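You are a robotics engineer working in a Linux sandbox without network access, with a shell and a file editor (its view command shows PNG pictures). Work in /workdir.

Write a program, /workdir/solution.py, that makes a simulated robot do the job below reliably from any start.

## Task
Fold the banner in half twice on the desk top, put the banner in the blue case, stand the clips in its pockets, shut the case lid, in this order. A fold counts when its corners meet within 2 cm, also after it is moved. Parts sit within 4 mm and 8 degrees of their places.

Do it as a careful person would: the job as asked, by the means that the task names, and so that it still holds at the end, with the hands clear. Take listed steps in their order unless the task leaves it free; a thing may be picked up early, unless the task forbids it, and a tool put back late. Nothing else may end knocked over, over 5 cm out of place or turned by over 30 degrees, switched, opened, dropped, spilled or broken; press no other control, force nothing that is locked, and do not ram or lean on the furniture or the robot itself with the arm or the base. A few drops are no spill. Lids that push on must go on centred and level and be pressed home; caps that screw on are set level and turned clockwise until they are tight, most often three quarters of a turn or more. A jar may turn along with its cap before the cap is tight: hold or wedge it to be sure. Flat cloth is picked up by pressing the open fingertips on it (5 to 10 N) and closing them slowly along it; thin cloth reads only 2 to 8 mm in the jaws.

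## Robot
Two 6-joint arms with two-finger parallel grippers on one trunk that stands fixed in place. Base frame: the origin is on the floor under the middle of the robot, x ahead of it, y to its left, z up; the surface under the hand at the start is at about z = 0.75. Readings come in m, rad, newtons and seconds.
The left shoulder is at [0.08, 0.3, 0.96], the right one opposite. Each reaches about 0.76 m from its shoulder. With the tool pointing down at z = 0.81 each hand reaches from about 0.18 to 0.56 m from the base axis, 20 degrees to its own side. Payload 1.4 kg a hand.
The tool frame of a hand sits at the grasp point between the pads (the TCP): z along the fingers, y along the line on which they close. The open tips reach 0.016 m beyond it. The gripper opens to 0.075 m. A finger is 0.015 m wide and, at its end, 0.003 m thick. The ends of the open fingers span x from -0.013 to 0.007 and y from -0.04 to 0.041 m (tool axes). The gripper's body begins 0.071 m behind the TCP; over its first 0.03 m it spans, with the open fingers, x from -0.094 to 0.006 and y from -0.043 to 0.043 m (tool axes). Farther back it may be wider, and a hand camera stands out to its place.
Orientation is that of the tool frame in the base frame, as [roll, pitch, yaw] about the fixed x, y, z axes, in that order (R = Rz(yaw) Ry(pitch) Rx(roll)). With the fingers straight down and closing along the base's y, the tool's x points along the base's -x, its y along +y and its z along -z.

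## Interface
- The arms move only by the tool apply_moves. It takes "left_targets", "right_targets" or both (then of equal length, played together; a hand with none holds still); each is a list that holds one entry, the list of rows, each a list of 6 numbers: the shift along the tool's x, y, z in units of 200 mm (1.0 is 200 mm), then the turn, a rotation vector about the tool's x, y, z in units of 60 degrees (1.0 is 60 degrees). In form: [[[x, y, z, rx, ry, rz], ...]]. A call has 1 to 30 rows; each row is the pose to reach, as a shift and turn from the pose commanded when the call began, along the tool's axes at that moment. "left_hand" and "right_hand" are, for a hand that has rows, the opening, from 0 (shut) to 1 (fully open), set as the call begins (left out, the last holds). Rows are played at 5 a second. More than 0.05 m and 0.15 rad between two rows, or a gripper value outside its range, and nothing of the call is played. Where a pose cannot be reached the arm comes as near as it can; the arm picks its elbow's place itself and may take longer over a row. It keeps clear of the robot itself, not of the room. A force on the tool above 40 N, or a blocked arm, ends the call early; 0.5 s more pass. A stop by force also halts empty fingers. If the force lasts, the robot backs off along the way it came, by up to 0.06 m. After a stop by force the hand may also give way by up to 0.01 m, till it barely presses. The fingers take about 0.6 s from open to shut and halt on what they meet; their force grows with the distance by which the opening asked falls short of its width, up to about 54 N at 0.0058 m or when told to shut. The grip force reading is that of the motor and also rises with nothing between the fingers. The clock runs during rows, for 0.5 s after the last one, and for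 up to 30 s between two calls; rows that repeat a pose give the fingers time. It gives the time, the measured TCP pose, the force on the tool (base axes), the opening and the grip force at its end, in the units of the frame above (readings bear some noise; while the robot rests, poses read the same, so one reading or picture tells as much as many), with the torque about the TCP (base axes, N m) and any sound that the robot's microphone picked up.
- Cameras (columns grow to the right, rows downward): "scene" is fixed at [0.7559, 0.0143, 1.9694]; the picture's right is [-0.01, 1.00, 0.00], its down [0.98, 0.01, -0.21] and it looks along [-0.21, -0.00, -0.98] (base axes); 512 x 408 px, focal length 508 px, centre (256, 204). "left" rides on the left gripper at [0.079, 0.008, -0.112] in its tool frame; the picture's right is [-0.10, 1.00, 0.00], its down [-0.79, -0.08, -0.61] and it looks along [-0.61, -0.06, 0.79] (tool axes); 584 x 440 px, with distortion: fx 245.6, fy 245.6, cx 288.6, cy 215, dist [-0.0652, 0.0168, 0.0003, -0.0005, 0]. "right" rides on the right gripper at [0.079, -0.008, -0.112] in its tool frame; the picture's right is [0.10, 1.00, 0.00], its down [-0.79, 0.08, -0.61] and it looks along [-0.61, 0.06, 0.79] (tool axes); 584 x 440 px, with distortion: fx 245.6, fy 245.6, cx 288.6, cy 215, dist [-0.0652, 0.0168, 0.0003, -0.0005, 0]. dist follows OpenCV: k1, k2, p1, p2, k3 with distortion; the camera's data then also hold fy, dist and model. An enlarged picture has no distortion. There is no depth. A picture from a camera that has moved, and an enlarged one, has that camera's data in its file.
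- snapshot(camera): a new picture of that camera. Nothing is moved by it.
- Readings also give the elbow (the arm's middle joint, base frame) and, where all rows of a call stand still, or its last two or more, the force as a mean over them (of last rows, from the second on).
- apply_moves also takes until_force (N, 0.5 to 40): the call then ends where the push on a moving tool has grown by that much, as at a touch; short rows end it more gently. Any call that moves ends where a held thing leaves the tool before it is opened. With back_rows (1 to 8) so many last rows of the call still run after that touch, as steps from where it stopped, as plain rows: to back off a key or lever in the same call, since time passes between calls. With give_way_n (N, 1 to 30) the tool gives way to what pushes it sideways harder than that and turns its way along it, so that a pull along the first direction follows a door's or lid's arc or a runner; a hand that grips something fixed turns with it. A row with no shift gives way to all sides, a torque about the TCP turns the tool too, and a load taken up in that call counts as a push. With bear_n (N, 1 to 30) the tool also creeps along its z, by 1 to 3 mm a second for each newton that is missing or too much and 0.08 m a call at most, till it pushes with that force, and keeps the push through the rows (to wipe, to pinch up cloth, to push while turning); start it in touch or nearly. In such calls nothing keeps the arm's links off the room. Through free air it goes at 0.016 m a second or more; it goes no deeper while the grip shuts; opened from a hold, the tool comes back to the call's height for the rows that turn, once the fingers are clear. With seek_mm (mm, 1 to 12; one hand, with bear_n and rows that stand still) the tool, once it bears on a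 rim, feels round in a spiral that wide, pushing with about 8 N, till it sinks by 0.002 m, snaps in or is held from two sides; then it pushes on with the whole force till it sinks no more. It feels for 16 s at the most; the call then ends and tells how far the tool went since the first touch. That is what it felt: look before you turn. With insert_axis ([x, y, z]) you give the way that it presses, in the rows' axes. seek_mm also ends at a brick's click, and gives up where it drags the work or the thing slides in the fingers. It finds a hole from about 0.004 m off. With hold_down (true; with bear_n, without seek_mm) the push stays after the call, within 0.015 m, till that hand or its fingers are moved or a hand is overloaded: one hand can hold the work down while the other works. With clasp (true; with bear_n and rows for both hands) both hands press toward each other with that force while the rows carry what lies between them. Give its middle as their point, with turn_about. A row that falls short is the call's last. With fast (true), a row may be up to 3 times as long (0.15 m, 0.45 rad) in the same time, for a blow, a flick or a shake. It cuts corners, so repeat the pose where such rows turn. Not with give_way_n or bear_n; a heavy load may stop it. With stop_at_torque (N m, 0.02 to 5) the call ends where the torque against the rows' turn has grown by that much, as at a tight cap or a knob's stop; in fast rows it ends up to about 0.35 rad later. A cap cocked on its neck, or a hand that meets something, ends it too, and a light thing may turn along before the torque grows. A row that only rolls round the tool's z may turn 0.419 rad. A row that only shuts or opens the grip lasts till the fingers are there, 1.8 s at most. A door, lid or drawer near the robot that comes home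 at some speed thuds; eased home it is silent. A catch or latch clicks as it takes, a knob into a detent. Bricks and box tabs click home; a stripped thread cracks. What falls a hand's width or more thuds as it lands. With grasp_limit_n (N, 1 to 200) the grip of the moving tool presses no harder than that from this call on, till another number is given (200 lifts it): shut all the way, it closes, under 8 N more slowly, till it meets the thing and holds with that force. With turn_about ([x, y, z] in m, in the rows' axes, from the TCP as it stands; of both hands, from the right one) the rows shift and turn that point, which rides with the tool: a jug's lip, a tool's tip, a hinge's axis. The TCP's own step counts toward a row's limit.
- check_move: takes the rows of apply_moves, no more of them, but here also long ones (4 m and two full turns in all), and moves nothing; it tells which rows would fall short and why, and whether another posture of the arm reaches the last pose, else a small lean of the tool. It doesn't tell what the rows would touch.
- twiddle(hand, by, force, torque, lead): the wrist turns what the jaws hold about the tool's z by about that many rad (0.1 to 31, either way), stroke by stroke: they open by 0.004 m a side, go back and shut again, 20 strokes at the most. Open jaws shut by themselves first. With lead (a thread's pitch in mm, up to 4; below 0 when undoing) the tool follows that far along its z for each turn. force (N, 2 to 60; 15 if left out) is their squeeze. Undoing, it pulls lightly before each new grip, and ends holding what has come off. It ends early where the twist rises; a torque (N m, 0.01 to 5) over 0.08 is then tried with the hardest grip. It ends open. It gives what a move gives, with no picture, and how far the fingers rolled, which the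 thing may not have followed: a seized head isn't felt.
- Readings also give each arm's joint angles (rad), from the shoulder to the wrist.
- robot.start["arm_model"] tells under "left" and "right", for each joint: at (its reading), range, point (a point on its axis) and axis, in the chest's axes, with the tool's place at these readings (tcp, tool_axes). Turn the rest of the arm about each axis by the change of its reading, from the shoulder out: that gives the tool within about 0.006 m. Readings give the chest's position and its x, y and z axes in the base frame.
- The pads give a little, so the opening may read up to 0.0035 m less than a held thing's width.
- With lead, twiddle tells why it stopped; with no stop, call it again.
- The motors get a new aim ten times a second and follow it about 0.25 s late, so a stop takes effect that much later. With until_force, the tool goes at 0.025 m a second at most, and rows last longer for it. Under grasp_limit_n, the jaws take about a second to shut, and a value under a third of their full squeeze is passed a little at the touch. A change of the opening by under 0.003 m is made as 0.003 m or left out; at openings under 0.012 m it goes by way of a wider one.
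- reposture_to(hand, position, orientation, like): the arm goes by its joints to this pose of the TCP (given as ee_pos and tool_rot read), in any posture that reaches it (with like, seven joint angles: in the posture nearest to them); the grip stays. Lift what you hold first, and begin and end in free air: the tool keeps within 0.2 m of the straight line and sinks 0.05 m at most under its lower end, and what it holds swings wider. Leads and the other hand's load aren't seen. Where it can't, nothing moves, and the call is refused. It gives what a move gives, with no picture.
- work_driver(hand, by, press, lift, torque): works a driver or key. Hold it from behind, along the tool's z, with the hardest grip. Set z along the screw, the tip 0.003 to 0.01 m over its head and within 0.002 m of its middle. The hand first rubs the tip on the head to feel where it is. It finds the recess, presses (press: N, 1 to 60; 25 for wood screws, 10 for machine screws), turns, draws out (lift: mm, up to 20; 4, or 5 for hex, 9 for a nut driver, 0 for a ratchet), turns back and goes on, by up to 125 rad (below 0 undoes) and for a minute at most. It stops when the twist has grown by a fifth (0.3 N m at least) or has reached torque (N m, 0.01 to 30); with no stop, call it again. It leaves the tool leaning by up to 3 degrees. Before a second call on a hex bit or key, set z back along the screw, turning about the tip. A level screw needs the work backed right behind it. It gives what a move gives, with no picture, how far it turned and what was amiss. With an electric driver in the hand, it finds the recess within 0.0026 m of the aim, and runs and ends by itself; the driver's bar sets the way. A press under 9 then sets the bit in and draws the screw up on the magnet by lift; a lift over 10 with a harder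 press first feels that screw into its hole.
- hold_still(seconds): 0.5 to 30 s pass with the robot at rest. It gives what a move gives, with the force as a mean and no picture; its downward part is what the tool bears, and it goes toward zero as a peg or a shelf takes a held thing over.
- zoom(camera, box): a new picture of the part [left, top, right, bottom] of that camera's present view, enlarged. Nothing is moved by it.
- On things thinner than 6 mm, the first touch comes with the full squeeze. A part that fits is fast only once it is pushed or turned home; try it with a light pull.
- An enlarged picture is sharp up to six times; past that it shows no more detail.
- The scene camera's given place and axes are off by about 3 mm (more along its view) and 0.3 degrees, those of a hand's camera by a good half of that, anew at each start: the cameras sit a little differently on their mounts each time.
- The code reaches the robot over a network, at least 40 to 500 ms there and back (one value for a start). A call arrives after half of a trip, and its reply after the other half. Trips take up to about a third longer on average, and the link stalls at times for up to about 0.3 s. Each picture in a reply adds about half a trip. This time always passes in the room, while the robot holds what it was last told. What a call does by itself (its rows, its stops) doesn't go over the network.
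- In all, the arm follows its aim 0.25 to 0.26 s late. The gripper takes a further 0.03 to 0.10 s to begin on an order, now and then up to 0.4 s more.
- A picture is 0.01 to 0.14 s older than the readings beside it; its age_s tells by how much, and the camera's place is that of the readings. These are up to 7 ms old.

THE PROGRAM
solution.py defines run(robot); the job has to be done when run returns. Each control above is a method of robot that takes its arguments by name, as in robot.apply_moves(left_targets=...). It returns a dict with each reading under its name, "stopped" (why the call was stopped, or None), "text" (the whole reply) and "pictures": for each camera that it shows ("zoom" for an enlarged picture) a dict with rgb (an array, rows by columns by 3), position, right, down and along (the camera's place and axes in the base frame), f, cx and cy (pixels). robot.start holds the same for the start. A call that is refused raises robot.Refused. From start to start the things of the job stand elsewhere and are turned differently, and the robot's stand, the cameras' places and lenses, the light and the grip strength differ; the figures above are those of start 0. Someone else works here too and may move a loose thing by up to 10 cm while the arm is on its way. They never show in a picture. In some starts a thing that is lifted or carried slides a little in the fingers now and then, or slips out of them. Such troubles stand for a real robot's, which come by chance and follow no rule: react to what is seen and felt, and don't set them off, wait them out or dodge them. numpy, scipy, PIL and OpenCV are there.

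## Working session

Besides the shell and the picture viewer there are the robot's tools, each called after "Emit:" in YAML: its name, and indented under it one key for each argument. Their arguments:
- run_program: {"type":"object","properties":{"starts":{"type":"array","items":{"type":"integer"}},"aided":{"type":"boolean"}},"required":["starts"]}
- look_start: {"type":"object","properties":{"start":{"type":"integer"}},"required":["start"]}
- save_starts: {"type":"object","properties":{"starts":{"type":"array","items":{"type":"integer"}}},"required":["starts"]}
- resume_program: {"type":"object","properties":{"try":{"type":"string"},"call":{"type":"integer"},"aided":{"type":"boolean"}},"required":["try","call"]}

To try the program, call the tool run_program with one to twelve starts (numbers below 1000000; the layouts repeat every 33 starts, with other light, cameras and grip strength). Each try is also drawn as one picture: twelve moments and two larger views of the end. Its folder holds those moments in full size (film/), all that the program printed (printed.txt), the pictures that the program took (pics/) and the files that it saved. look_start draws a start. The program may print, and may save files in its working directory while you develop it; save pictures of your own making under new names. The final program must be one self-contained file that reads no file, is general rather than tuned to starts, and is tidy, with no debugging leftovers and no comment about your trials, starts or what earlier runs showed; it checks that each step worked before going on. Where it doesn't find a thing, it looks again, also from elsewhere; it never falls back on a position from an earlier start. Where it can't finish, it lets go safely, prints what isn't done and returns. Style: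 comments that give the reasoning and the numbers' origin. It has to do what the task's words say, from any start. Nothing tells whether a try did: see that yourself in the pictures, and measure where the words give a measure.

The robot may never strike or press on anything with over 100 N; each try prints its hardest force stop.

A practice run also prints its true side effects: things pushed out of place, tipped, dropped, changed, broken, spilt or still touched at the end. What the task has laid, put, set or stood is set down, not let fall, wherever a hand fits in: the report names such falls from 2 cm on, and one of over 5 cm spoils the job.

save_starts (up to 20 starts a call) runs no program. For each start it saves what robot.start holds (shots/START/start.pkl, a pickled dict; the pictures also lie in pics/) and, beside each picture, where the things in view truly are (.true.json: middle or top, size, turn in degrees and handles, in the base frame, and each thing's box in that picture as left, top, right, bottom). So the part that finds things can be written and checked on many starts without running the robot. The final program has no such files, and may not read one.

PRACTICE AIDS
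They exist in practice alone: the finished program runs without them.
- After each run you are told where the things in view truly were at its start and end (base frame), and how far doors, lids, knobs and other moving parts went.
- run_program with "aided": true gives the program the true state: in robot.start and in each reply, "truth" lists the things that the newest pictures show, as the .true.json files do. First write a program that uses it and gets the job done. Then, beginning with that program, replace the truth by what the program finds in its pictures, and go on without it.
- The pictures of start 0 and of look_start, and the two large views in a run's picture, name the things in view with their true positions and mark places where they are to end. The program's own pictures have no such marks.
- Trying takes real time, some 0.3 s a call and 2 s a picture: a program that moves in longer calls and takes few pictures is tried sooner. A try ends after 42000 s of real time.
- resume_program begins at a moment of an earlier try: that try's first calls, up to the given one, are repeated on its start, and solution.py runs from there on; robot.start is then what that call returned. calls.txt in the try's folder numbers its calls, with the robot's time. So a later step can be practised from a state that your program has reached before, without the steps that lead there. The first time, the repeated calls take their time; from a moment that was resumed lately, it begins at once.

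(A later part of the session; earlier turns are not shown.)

Emit:
run_program:
  starts: [0,1,2,3,4,5,6,10,13,16,22,24]
  aided: true

```text
start 0: the program ran to its end; ended at 470 s after 276 calls; force stops 0; side effects: banner is still touched; picture: runs/025_start0/film.png
truly, at the start (base frame, m): banner middle [0.558, 0.104, 0.769], its own corners [[0.41, 0.13, 0.774], [0.492, 0.093, 0.751], [0.665, 0.091, 0.751], [0.648, 0.201, 0.751]], 28% lying open; desk top top [0.535, 0.01, 0.75], turned -90.0 degrees; banner case top [0.466, -0.315, 0.754], turned -90.0 degrees; orange banner clip middle [0.506, 0.49, 0.765], turned -175.0 degrees; orange banner clip middle [0.563, 0.251, 0.765], turned 34.0 degrees; orange banner clip middle [0.606, 0.327, 0.765], turned -106.0 degrees; orange banner clip middle [0.433, 0.323, 0.765], turned -97.0 degrees; case lid middle [0.601, -0.315, 0.924], turned to 105.0 degrees (shut 0.0, open 105.0); blue case middle [0.435, -0.315, 0.772], turned -90.0 degrees
truly, at the end (base frame, m): banner middle [0.46, 0.073, 0.753], its own corners [[0.545, 0.215, 0.774], [0.577, -0.023, 0.76], [0.281, -0.062, 0.751], [0.303, 0.198, 0.751]], 77% lying open; desk top top [0.535, 0.01, 0.75], turned -90.0 degrees; banner case top [0.466, -0.315, 0.754], turned -90.0 degrees; orange banner clip middle [0.506, 0.49, 0.765], turned -175.0 degrees; orange banner clip middle [0.56, 0.473, 0.765], turned 19.0 degrees; orange banner clip middle [0.376, 0.467, 0.765], turned -62.0 degrees; orange banner clip middle [0.298, 0.464, 0.765], turned -146.0 degrees; case lid middle [0.601, -0.315, 0.924], turned to 105.0 degrees (shut 0.0, open 105.0); blue case middle [0.435, -0.315, 0.772], turned -90.0 degrees
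truly, parts that move: case lid turns from 0 (shut) to 105 (open) degrees: 105 at the start, 105 to 105 on the way, 105 at the end; right cable flap turns from 0 (shut) to 100 (open) degrees: -0 at the start, -0 to -0 on the way, -0 at the end

start 1: the program ran to its end; ended at 358 s after 252 calls; force stops 0; side effects: none; picture: runs/025_start1/film.png
truly, at the start (base frame, m): banner middle [0.502, 0.054, 0.767], its own corners [[0.371, 0.095, 0.752], [0.44, 0.039, 0.752], [0.577, 0.075, 0.751], [0.599, 0.141, 0.752]], 26% lying open; desk top top [0.535, 0.01, 0.75], turned -90.0 degrees; banner case top [0.466, -0.315, 0.754], turned -90.0 degrees; orange banner clip middle [0.315, 0.32, 0.765], turned 0.0 degrees; orange banner clip middle [0.495, 0.275, 0.765], turned 41.0 degrees; orange banner clip middle [0.507, 0.459, 0.765], turned 25.0 degrees; orange banner clip middle [0.372, 0.443, 0.765], turned -131.0 degrees; case lid middle [0.601, -0.315, 0.924], turned to 105.0 degrees (shut 0.0, open 105.0); blue case middle [0.435, -0.315, 0.772], turned -90.0 degrees
truly, at the end (base frame, m): banner middle [0.454, 0.067, 0.752], its own corners [[0.554, 0.184, 0.764], [0.564, -0.075, 0.751], [0.238, -0.039, 0.748], [0.347, 0.181, 0.751]], 81% lying open; desk top top [0.535, 0.01, 0.75], turned -90.0 degrees; banner case top [0.466, -0.315, 0.754], turned -90.0 degrees; orange banner clip middle [0.292, 0.477, 0.765], turned 37.0 degrees; orange banner clip middle [0.423, 0.481, 0.765], turned 26.0 degrees; orange banner clip middle [0.507, 0.459, 0.765], turned 25.0 degrees; orange banner clip middle [0.372, 0.443, 0.765], turned -131.0 degrees; case lid middle [0.601, -0.315, 0.924], turned to 105.0 degrees (shut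 0.0, open 105.0); blue case middle [0.435, -0.315, 0.772], turned -90.0 degrees
truly, parts that move: case lid turns from 0 (shut) to 105 (open) degrees: 105 at the start, 105 to 105 on the way, 105 at the end; right cable flap turns from 0 (shut) to 100 (open) degrees: -0 at the start, -0 to -0 on the way, -0 at the end

start 2: the program ran to its end; ended at 471 s after 267 calls; force stops 0; side effects: banner is still touched; picture: runs/025_start2/film.png
truly, at the start (base frame, m): banner middle [0.403, 0.177, 0.772], its own corners [[0.264, 0.204, 0.766], [0.35, 0.17, 0.751], [0.477, 0.211, 0.751], [0.357, 0.166, 0.805]], 22% lying open; desk top top [0.485, 0.06, 0.75], turned -90.0 degrees; banner case top [0.416, -0.265, 0.754], turned -90.0 degrees; orange banner clip middle [0.333, 0.458, 0.765], turned 155.0 degrees; orange banner clip middle [0.248, 0.49, 0.765], turned 132.0 degrees; orange banner clip middle [0.393, 0.419, 0.765], turned -73.0 degrees; orange banner clip middle [0.65, 0.471, 0.765], turned 80.0 degrees; case lid middle [0.551, -0.265, 0.924], turned to 105.0 degrees (shut 0.0, open 105.0); blue case middle [0.385, -0.265, 0.772], turned -90.0 degrees; sheet of paper middle [0.37, 0.872, 0.75], its own corners [[0.483, 1.015, 0.75], [0.273, 1.026, 0.75], [0.257, 0.729, 0.75], [0.467, 0.718, 0.75]], 100% lying open; sheet of paper middle [0.455, 0.903, 0.751], its own corners [[0.61, 0.809, 0.75], [0.596, 1.018, 0.75], [0.3, 0.997, 0.751], [0.314, 0.788, 0.751]], 100% lying open
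truly, at the end (base frame, m): banner middle [0.497, 0.176, 0.757], its own corners [[0.352, 0.303, 0.751], [0.632, 0.383, 0.751], [0.412, 0.155, 0.771], [0.481, -0.017, 0.75]], 54% lying open; desk top top [0.485, 0.06, 0.75], turned -90.0 degrees; banner case top [0.416, -0.265, 0.754], turned -90.0 degrees; orange banner clip middle [0.333, 0.458, 0.765], turned 155.0 degrees; orange banner clip middle [0.248, 0.49, 0.765], turned 132.0 degrees; orange banner clip middle [0.295, 0.516, 0.765], turned -140.0 degrees; orange banner clip middle [0.651, 0.471, 0.765], turned 80.0 degrees; case lid middle [0.551, -0.265, 0.924], turned to 105.0 degrees (shut 0.0, open 105.0); blue case middle [0.385, -0.265, 0.772], turned -90.0 degrees; right cable flap middle [0.792, 0.301, 0.752], turned to -0.0 degrees (shut 0.0, open 100.0)
truly, parts that move: case lid turns from 0 (shut) to 105 (open) degrees: 105 at the start, 105 to 105 on the way, 105 at the end; right cable flap turns from 0 (shut) to 100 (open) degrees: -0 at the start, -0 to -0 on the way, -0 at the end

start 3: the program ran to its end; ended at 468 s after 348 calls; force stops 0; side effects: none; picture: runs/025_start3/film.png
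truly, at the start (base frame, m): banner middle [0.485, 0.092, 0.773], its own corners [[0.355, 0.111, 0.76], [0.431, 0.087, 0.751], [0.589, 0.081, 0.751], [0.458, 0.128, 0.796]], 23% lying open; desk top top [0.535, 0.01, 0.75], turned -90.0 degrees; banner case top [0.466, -0.315, 0.754], turned -90.0 degrees; orange banner clip middle [0.365, 0.334, 0.765], turned -121.0 degrees; orange banner clip middle [0.458, 0.289, 0.765], turned -152.0 degrees; orange banner clip middle [0.317, 0.443, 0.765], turned 8.0 degrees; orange banner clip middle [0.527, 0.344, 0.765], turned 117.0 degrees; case lid middle [0.601, -0.315, 0.924], turned to 105.0 degrees (shut 0.0, open 105.0); blue case middle [0.435, -0.315, 0.772], turned -90.0 degrees
truly, at the end (base frame, m): banner middle [0.515, 0.148, 0.754], its own corners [[0.333, 0.093, 0.751], [0.532, -0.066, 0.751], [0.431, 0.276, 0.751], [0.605, 0.369, 0.766]], 57% lying open; desk top top [0.535, 0.01, 0.75], turned -90.0 degrees; banner case top [0.466, -0.315, 0.754], turned -90.0 degrees; orange banner clip middle [0.365, 0.487, 0.77], turned -103.0 degrees; orange banner clip middle [0.432, 0.498, 0.77], turned -162.0 degrees; orange banner clip middle [0.317, 0.443, 0.765], turned 8.0 degrees; orange banner clip middle [0.467, 0.476, 0.765], turned -157.0 degrees; case lid middle [0.601, -0.315, 0.924], turned to 105.0 degrees (shut 0.0, open 105.0); blue case middle [0.435, -0.315, 0.772], turned -90.0 degrees
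truly, parts that move: case lid turns from 0 (shut) to 105 (open) degrees: 105 at the start, 105 to 105 on the way, 105 at the end; right cable flap turns from 0 (shut) to 100 (open) degrees: -0 at the start, -0 to -0 on the way, -0 at the end; canister flap turns from 0 (shut) to 130 (open) degrees: -0 at the start, -0 to -0 on the way, -0 at the end

start 4: the program ran to its end; ended at 471 s after 306 calls; force stops 0; side effects: banner is still touched; picture: runs/025_start4/film.png
truly, at the start (base frame, m): banner middle [0.518, 0.002, 0.77], its own corners [[0.384, 0.037, 0.776], [0.457, -0.007, 0.75], [0.636, -0.019, 0.751], [0.621, 0.103, 0.752]], 25% lying open; desk top top [0.585, -0.14, 0.75], turned -90.0 degrees; banner case top [0.516, -0.465, 0.754], turned -90.0 degrees; orange banner clip middle [0.538, 0.104, 0.765], turned 60.0 degrees; orange banner clip middle [0.405, 0.137, 0.765], turned 7.0 degrees; orange banner clip middle [0.371, 0.272, 0.765], turned 7.0 degrees; orange banner clip middle [0.447, 0.213, 0.765], turned -106.0 degrees; case lid middle [0.651, -0.465, 0.924], turned to 105.0 degrees (shut 0.0, open 105.0); blue case middle [0.485, -0.465, 0.772], turned -90.0 degrees; sheet of paper middle [0.47, 0.672, 0.75], its own corners [[0.583, 0.815, 0.75], [0.373, 0.826, 0.75], [0.357, 0.529, 0.75], [0.567, 0.518, 0.75]], 100% lying open; sheet of paper middle [0.555, 0.703, 0.751], its own corners [[0.71, 0.609, 0.75], [0.696, 0.818, 0.75], [0.4, 0.797, 0.751], [0.414, 0.588, 0.751]], 100% lying open
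truly, at the end (base frame, m): banner middle [0.533, -0.028, 0.754], its own corners [[0.619, -0.124, 0.771], [0.635, 0.076, 0.766], [0.344, 0.125, 0.759], [0.353, -0.147, 0.766]], 77% lying open; desk top top [0.585, -0.14, 0.75], turned -90.0 degrees; banner case top [0.516, -0.465, 0.754], turned -90.0 degrees; orange banner clip middle [0.611, 0.311, 0.765], turned 2.0 degrees; orange banner clip middle [0.532, 0.312, 0.765], turned 2.0 degrees; orange banner clip middle [0.371, 0.272, 0.765], turned 7.0 degrees; orange banner clip middle [0.448, 0.308, 0.765], turned 3.0 degrees; case lid middle [0.651, -0.465, 0.924], turned to 105.0 degrees (shut 0.0, open 105.0); blue case middle [0.485, -0.465, 0.772], turned -90.0 degrees
truly, parts that move: case lid turns from 0 (shut) to 105 (open) degrees: 105 at the start, 105 to 105 on the way, 105 at the end; right cable flap turns from 0 (shut) to 100 (open) degrees: -0 at the start, -0 to -0 on the way, -0 at the end

start 5: the program ran to its end; ended at 472 s after 271 calls; force stops 0; side effects: banner is still touched; picture: runs/025_start5/film.png
truly, at the start (base frame, m): banner middle [0.571, -0.041, 0.766], its own corners [[0.43, -0.028, 0.779], [0.504, -0.056, 0.752], [0.67, -0.058, 0.751], [0.693, 0.071, 0.751]], 32% lying open; desk top top [0.585, -0.14, 0.75], turned -90.0 degrees; banner case top [0.516, -0.465, 0.754], turned -90.0 degrees; orange banner clip middle [0.542, 0.171, 0.765], turned -94.0 degrees; orange banner clip middle [0.361, 0.077, 0.765], turned 74.0 degrees; orange banner clip middle [0.729, 0.115, 0.765], turned -40.0 degrees; orange banner clip middle [0.405, 0.329, 0.765], turned 99.0 degrees; case lid middle [0.651, -0.465, 0.924], turned to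 105.0 degrees (shut 0.0, open 105.0); blue case middle [0.485, -0.465, 0.772], turned -90.0 degrees; sheet of paper middle [0.47, 0.672, 0.75], its own corners [[0.583, 0.815, 0.75], [0.373, 0.826, 0.75], [0.357, 0.529, 0.75], [0.567, 0.518, 0.75]], 100% lying open
truly, at the end (base frame, m): banner middle [0.443, 0.037, 1.097], its own corners [[0.477, 0.009, 0.924], [0.449, 0.072, 0.883], [0.441, 0.031, 1.26], [0.49, 0.044, 1.263]], 10% lying open; desk top top [0.585, -0.14, 0.75], turned -90.0 degrees; banner case top [0.516, -0.465, 0.754], turned -90.0 degrees; orange banner clip middle [0.543, 0.321, 0.765], turned 3.0 degrees; orange banner clip middle [0.479, 0.326, 0.765], turned -176.0 degrees; orange banner clip middle [0.729, 0.115, 0.765], turned -40.0 degrees; orange banner clip middle [0.405, 0.329, 0.765], turned 99.0 degrees; case lid middle [0.651, -0.465, 0.924], turned to 105.0 degrees (shut 0.0, open 105.0); sheet of paper middle [0.47, 0.672, 0.75], its own corners [[0.583, 0.815, 0.75], [0.373, 0.826, 0.75], [0.357, 0.529, 0.75], [0.567, 0.518, 0.75]], 100% lying open
truly, parts that move: case lid turns from 0 (shut) to 105 (open) degrees: 105 at the start, 105 to 105 on the way, 105 at the end; right cable flap turns from 0 (shut) to 100 (open) degrees: -0 at the start, -0 to -0 on the way, -0 at the end

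start 6: the program ran to its end; ended at 471 s after 270 calls; force stops 0; side effects: banner is still touched; picture: runs/025_start6/film.png
truly, at the start (base frame, m): banner middle [0.586, 0.134, 0.766], its own corners [[0.461, 0.215, 0.751], [0.523, 0.143, 0.752], [0.676, 0.11, 0.751], [0.687, 0.161, 0.754]], 29% lying open; desk top top [0.535, 0.06, 0.75], turned -90.0 degrees; banner case top [0.466, -0.265, 0.754], turned -90.0 degrees; orange banner clip middle [0.454, 0.322, 0.765], turned 140.0 degrees; orange banner clip middle [0.333, 0.47, 0.765], turned 138.0 degrees; orange banner clip middle [0.721, 0.351, 0.765], turned -114.0 degrees; orange banner clip middle [0.581, 0.269, 0.765], turned 169.0 degrees; case lid middle [0.601, -0.265, 0.924], turned to 105.0 degrees (shut 0.0, open 105.0); blue case middle [0.435, -0.265, 0.772], turned -90.0 degrees
truly, at the end (base frame, m): banner middle [0.536, 0.095, 0.765], its own corners [[0.556, 0.182, 0.819], [0.401, 0.012, 0.812], [0.403, 0.162, 0.751], [0.593, 0.143, 0.752]], 38% lying open; desk top top [0.535, 0.06, 0.75], turned -90.0 degrees; banner case top [0.466, -0.265, 0.754], turned -90.0 degrees; orange banner clip middle [0.392, 0.509, 0.765], turned -147.0 degrees; orange banner clip middle [0.333, 0.47, 0.765], turned 138.0 degrees; orange banner clip middle [0.721, 0.351, 0.765], turned -114.0 degrees; orange banner clip middle [0.465, 0.51, 0.765], turned -62.0 degrees; case lid middle [0.601, -0.265, 0.924], turned to 105.0 degrees (shut 0.0, open 105.0); blue case middle [0.435, -0.265, 0.772], turned -90.0 degrees; right cable flap middle [0.842, 0.301, 0.752], turned to -0.0 degrees (shut 0.0, open 100.0)
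truly, parts that move: case lid turns from 0 (shut) to 105 (open) degrees: 105 at the start, 105 to 105 on the way, 105 at the end; right cable flap turns from 0 (shut) to 100 (open) degrees: -0 at the start, -0 to -0 on the way, -0 at the end

start 10: the program ran to its end; ended at 472 s after 255 calls; force stops 0; side effects: banner is still touched; picture: runs/025_start10/film.png
truly, at the start (base frame, m): banner middle [0.577, 0.201, 0.773], its own corners [[0.451, 0.269, 0.766], [0.519, 0.205, 0.751], [0.685, 0.155, 0.763], [0.591, 0.252, 0.796]], 22% lying open; desk top top [0.585, 0.06, 0.75], turned -90.0 degrees; banner case top [0.516, -0.265, 0.754], turned -90.0 degrees; orange banner clip middle [0.564, 0.467, 0.765], turned -133.0 degrees; orange banner clip middle [0.546, 0.291, 0.765], turned -87.0 degrees; orange banner clip middle [0.536, 0.391, 0.765], turned 101.0 degrees; orange banner clip middle [0.431, 0.424, 0.765], turned -120.0 degrees; case lid middle [0.651, -0.265, 0.924], turned to 105.0 degrees (shut 0.0, open 105.0); blue case middle [0.485, -0.265, 0.772], turned -90.0 degrees; sheet of paper middle [0.47, 0.872, 0.75], its own corners [[0.583, 1.015, 0.75], [0.373, 1.026, 0.75], [0.357, 0.729, 0.75], [0.567, 0.718, 0.75]], 100% lying open; sheet of paper middle [0.555, 0.903, 0.751], its own corners [[0.71, 0.809, 0.75], [0.696, 1.018, 0.75], [0.4, 0.997, 0.751], [0.414, 0.788, 0.751]], 100% lying open
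truly, at the end (base frame, m): banner middle [0.32, 0.081, 1.069], its own corners [[0.343, 0.005, 1.174], [0.299, 0.202, 1.204], [0.306, 0.137, 0.839], [0.385, 0.029, 0.925]], 10% lying open; desk top top [0.585, 0.06, 0.75], turned -90.0 degrees; banner case top [0.516, -0.265, 0.754], turned -90.0 degrees; orange banner clip middle [0.564, 0.467, 0.765], turned -133.0 degrees; orange banner clip middle [0.486, 0.523, 0.765], turned -67.0 degrees; orange banner clip middle [0.431, 0.523, 0.765], turned -148.0 degrees; orange banner clip middle [0.357, 0.521, 0.765], turned -142.0 degrees; case lid middle [0.651, -0.265, 0.924], turned to 105.0 degrees (shut 0.0, open 105.0)
truly, parts that move: case lid turns from 0 (shut) to 105 (open) degrees: 105 at the start, 105 to 105 on the way, 105 at the end; right cable flap turns from 0 (shut) to 100 (open) degrees: -0 at the start, -0 to -0 on the way, -0 at the end; back leaf of the table 9 card turns from 0 (shut) to 180 (open) degrees: -0 at the start, -0 to -0 on the way, -0 at the end; right latch of the clear box turns from 0 (shut) to 158 (open) degrees: 158 at the start, 158 to 158 on the way, 158 at the end

start 13: the program ran to its end; ended at 445 s after 252 calls; force stops 0; side effects: none; picture: runs/025_start13/film.png
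truly, at the start (base frame, m): banner middle [0.577, 0.269, 0.772], its own corners [[0.463, 0.358, 0.768], [0.511, 0.295, 0.751], [0.641, 0.271, 0.751], [0.55, 0.27, 0.801]], 23% lying open; desk top top [0.535, 0.21, 0.75], turned -90.0 degrees; banner case top [0.466, -0.115, 0.754], turned -90.0 degrees; orange banner clip middle [0.415, 0.672, 0.765], turned 101.0 degrees; orange banner clip middle [0.465, 0.528, 0.765], turned 62.0 degrees; orange banner clip middle [0.305, 0.642, 0.765], turned 136.0 degrees; orange banner clip middle [0.424, 0.595, 0.765], turned -1.0 degrees; case lid middle [0.601, -0.115, 0.924], turned to 105.0 degrees (shut 0.0, open 105.0); blue case middle [0.435, -0.115, 0.772], turned -90.0 degrees; place card middle [0.35, -0.64, 0.751], turned -85.0 degrees
truly, at the end (base frame, m): banner middle [0.421, 0.208, 0.757], its own corners [[0.41, 0.271, 0.761], [0.449, 0.32, 0.751], [0.398, 0.355, 0.751], [0.391, 0.29, 0.763]], 31% lying open; desk top top [0.535, 0.21, 0.75], turned -90.0 degrees; banner case top [0.466, -0.115, 0.754], turned -90.0 degrees; orange banner clip middle [0.415, 0.672, 0.765], turned 101.0 degrees; orange banner clip middle [0.552, 0.671, 0.765], turned 36.0 degrees; orange banner clip middle [0.305, 0.642, 0.765], turned 136.0 degrees; orange banner clip middle [0.486, 0.669, 0.765], turned 41.0 degrees; case lid middle [0.601, -0.115, 0.924], turned to 105.0 degrees (shut 0.0, open 105.0); place card middle [0.35, -0.64, 0.751], turned -85.0 degrees
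truly, parts that move: case lid turns from 0 (shut) to 105 (open) degrees: 105 at the start, 105 to 105 on the way, 105 at the end; right cable flap turns from 0 (shut) to 100 (open) degrees: -0 at the start, -0 to -0 on the way, -0 at the end

start 16: the program ran to its end; ended at 470 s after 313 calls; force stops 1, the hardest at 40 N; side effects: banner is still touched; picture: runs/025_start16/film.png
truly, at the start (base frame, m): banner middle [0.549, -0.15, 0.768], its own corners [[0.43, -0.039, 0.76], [0.481, -0.119, 0.752], [0.619, -0.169, 0.751], [0.628, -0.154, 0.779]], 30% lying open; desk top top [0.535, -0.19, 0.75], turned -90.0 degrees; banner case top [0.466, -0.515, 0.754], turned -90.0 degrees; orange banner clip middle [0.374, 0.218, 0.765], turned 79.0 degrees; orange banner clip middle [0.294, 0.238, 0.765], turned 21.0 degrees; orange banner clip middle [0.278, 0.095, 0.765], turned -92.0 degrees; orange banner clip middle [0.437, 0.115, 0.765], turned 17.0 degrees; case lid middle [0.601, -0.515, 0.924], turned to 105.0 degrees (shut 0.0, open 105.0); blue case middle [0.435, -0.515, 0.772], turned -90.0 degrees; sheet of paper middle [0.42, 0.622, 0.75], its own corners [[0.533, 0.765, 0.75], [0.323, 0.776, 0.75], [0.307, 0.479, 0.75], [0.517, 0.468, 0.75]], 100% lying open; sheet of paper middle [0.505, 0.653, 0.751], its own corners [[0.66, 0.559, 0.75], [0.646, 0.768, 0.75], [0.35, 0.747, 0.751], [0.364, 0.538, 0.751]], 100% lying open; wipes canister middle [0.795, 0.492, 0.963], turned 57.0 degrees
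truly, at the end (base frame, m): banner middle [0.41, 0.152, 0.804], its own corners [[0.42, 0.297, 0.78], [0.42, 0.271, 0.933], [0.436, -0.025, 0.751], [0.469, -0.004, 0.75]], 30% lying open; desk top top [0.535, -0.19, 0.75], turned -90.0 degrees; banner case top [0.466, -0.515, 0.754], turned -90.0 degrees; orange banner clip middle [0.374, 0.218, 0.765], turned 79.0 degrees; orange banner clip middle [0.294, 0.238, 0.765], turned 20.0 degrees; orange banner clip middle [0.407, 0.28, 0.765], turned -3.0 degrees; orange banner clip middle [0.474, 0.286, 0.765], turned -2.0 degrees; case lid middle [0.601, -0.515, 0.924], turned to 105.0 degrees (shut 0.0, open 105.0); blue case middle [0.435, -0.515, 0.772], turned -90.0 degrees; sheet of paper middle [0.42, 0.622, 0.75], its own corners [[0.533, 0.765, 0.75], [0.323, 0.776, 0.75], [0.307, 0.479, 0.75], [0.517, 0.468, 0.75]], 100% lying open
truly, parts that move: case lid turns from 0 (shut) to 105 (open) degrees: 105 at the start, 105 to 105 on the way, 105 at the end; right cable flap turns from 0 (shut) to 100 (open) degrees: -0 at the start, -0 to -0 on the way, -0 at the end

start 22: the program ran to its end; ended at 473 s after 289 calls; force stops 0; side effects: banner is still touched; picture: runs/025_start22/film.png
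truly, at the start (base frame, m): banner middle [0.576, 0.241, 0.776], its own corners [[0.449, 0.252, 0.764], [0.527, 0.222, 0.751], [0.679, 0.235, 0.751], [0.529, 0.251, 0.796]], 20% lying open; desk top top [0.585, 0.11, 0.75], turned -90.0 degrees; banner case top [0.516, -0.215, 0.754], turned -90.0 degrees; orange banner clip middle [0.548, 0.368, 0.765], turned -28.0 degrees; orange banner clip middle [0.51, 0.431, 0.765], turned 24.0 degrees; orange banner clip middle [0.391, 0.423, 0.765], turned 112.0 degrees; orange banner clip middle [0.683, 0.386, 0.765], turned 155.0 degrees; case lid middle [0.651, -0.215, 0.924], turned to 105.0 degrees (shut 0.0, open 105.0); blue case middle [0.485, -0.215, 0.772], turned -90.0 degrees; sheet of paper middle [0.47, 0.922, 0.75], its own corners [[0.583, 1.065, 0.75], [0.373, 1.076, 0.75], [0.357, 0.779, 0.75], [0.567, 0.768, 0.75]], 100% lying open
truly, at the end (base frame, m): banner middle [0.435, -0.014, 1.033], its own corners [[0.491, 0.03, 0.82], [0.38, 0.002, 0.872], [0.449, -0.025, 1.212], [0.464, -0.051, 1.055]], 10% lying open; desk top top [0.585, 0.11, 0.75], turned -90.0 degrees; banner case top [0.516, -0.215, 0.754], turned -90.0 degrees; orange banner clip middle [0.509, 0.567, 0.765], turned 32.0 degrees; orange banner clip middle [0.435, 0.571, 0.765], turned 36.0 degrees; orange banner clip middle [0.361, 0.563, 0.765], turned -138.0 degrees; orange banner clip middle [0.584, 0.56, 0.765], turned -153.0 degrees; case lid middle [0.651, -0.215, 0.924], turned to 105.0 degrees (shut 0.0, open 105.0); place card middle [0.4, -0.74, 0.751], turned -85.0 degrees
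truly, parts that move: case lid turns from 0 (shut) to 105 (open) degrees: 105 at the start, 105 to 105 on the way, 105 at the end; right cable flap turns from 0 (shut) to 100 (open) degrees: -0 at the start, -0 to -0 on the way, -0 at the end

start 24: the program ran to its end; ended at 475 s after 326 calls; force stops 0; side effects: none; picture: runs/025_start24/film.png
truly, at the start (base frame, m): banner middle [0.439, 0.193, 0.768], its own corners [[0.354, 0.311, 0.776], [0.39, 0.231, 0.752], [0.498, 0.137, 0.751], [0.498, 0.192, 0.751]], 26% lying open; desk top top [0.485, 0.16, 0.75], turned -90.0 degrees; banner case top [0.416, -0.165, 0.754], turned -90.0 degrees; orange banner clip middle [0.589, 0.512, 0.765], turned 33.0 degrees; orange banner clip middle [0.233, 0.399, 0.765], turned -40.0 degrees; orange banner clip middle [0.422, 0.415, 0.765], turned -89.0 degrees; orange banner clip middle [0.348, 0.501, 0.765], turned 169.0 degrees; case lid middle [0.551, -0.165, 0.924], turned to 105.0 degrees (shut 0.0, open 105.0); blue case middle [0.385, -0.165, 0.772], turned -90.0 degrees; place card middle [0.3, -0.69, 0.751], turned -85.0 degrees; right cable flap middle [0.792, 0.401, 0.752], turned to -0.0 degrees (shut 0.0, open 100.0)
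truly, at the end (base frame, m): banner middle [0.506, 0.281, 0.757], its own corners [[0.551, 0.107, 0.772], [0.489, 0.106, 0.768], [0.378, 0.45, 0.751], [0.554, 0.349, 0.766]], 50% lying open; desk top top [0.485, 0.16, 0.75], turned -90.0 degrees; banner case top [0.416, -0.165, 0.754], turned -90.0 degrees; orange banner clip middle [0.455, 0.621, 0.765], turned 40.0 degrees; orange banner clip middle [0.244, 0.616, 0.765], turned -29.0 degrees; orange banner clip middle [0.386, 0.621, 0.765], turned -135.0 degrees; orange banner clip middle [0.32, 0.619, 0.765], turned -128.0 degrees; case lid middle [0.551, -0.165, 0.924], turned to 105.0 degrees (shut 0.0, open 105.0); right cable flap middle [0.792, 0.401, 0.752], turned to -0.0 degrees (shut 0.0, open 100.0); place card middle [0.3, -0.69, 0.751], turned -85.0 degrees; table sign middle [0.889, 0.63, 0.804], turned 113.0 degrees
truly, parts that move: case lid turns from 0 (shut) to 105 (open) degrees: 105 at the start, 105 to 105 on the way, 105 at the end; right cable flap turns from 0 (shut) to 100 (open) degrees: -0 at the start, -0 to -0 on the way, -0 at the end
```

```bash
cd /workdir; ls runs | tail -20; cat dev/last.sh; cat dev/views.sh; wc src/*.py
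```

```text
024_start16
024_start2
024_start22
024_start24
024_start3
024_start4
024_start5
024_start6
025_start0
025_start1
025_start10
025_start13
025_start16
025_start2
025_start22
025_start24
025_start3
025_start4
025_start5
025_start6
#!/bin/bash
# prints log.txt of the last batch of runs (optional grep pattern)
B=$(ls runs | tail -1 | cut -d_ -f1)
for R in runs/${B}_*; do echo "== $R"; cat $R/log.txt 2>/dev/null | grep -E "${1:-.}" | cut -c1-${2:-200}; done
#!/bin/bash
# one row per start of the last batch (or batch $2): view*.jpg, scaled to width $1
cd /workdir; python3 - "$@" <<'P'
import glob,sys,cv2,numpy as np,os
w=int(sys.argv[1]) if len(sys.argv)>1 else 300
B=sys.argv[2] if len(sys.argv)>2 else sorted(os.listdir('runs'))[-1].split('_')[0]
pat=sys.argv[3] if len(sys.argv)>3 else 'view*.jpg'
rows=[]
for R in sorted(glob.glob(f'runs/{B}*')):
    ims=[cv2.imread(f) for f in sorted(glob.glob(R+'/'+pat))]
    if not ims: continue
    h=int(w*ims[0].shape[0]/ims[0].shape[1]); ims=[cv2.resize(i,(w,h),interpolation=cv2.INTER_AREA) for i in ims]
    n=max(1,2400//w)
    for k in range(0,len(ims),n):
        r=np.hstack(ims[k:k+n]); cv2.putText(r,R[5:],(3,14),0,0.5,(0,255,255),1); rows.append(r)
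W=max(r.shape[1] for r in rows)
cv2.imwrite('v/a.png',np.vstack([np.pad(r,((0,2),(0,W-r.shape[1]),(0,0))) for r in rows]))
P
   393   2253  17950 src/10_motion.py
   109    636   5098 src/20_pictures.py
   132    829   7069 src/25_fitting.py
    71    475   3747 src/27_models.py
   139    874   7549 src/30_bannerview.py
    62    344   3027 src/35_clipview.py
   170   1160  10437 src/40_eyes.py
    91    561   4964 src/45_calibration.py
    98    551   4764 src/48_crew.py
   315   2356  18165 src/50_cloth.py
   189   1268  10697 src/55_spread.py
   133    940   7808 src/60_fold.py
    62    343   3352 src/65_stow.py
   266   1976  15972 src/70_clips.py
   106    736   6089 src/80_lid.py
  2336  15302 126688 total
```

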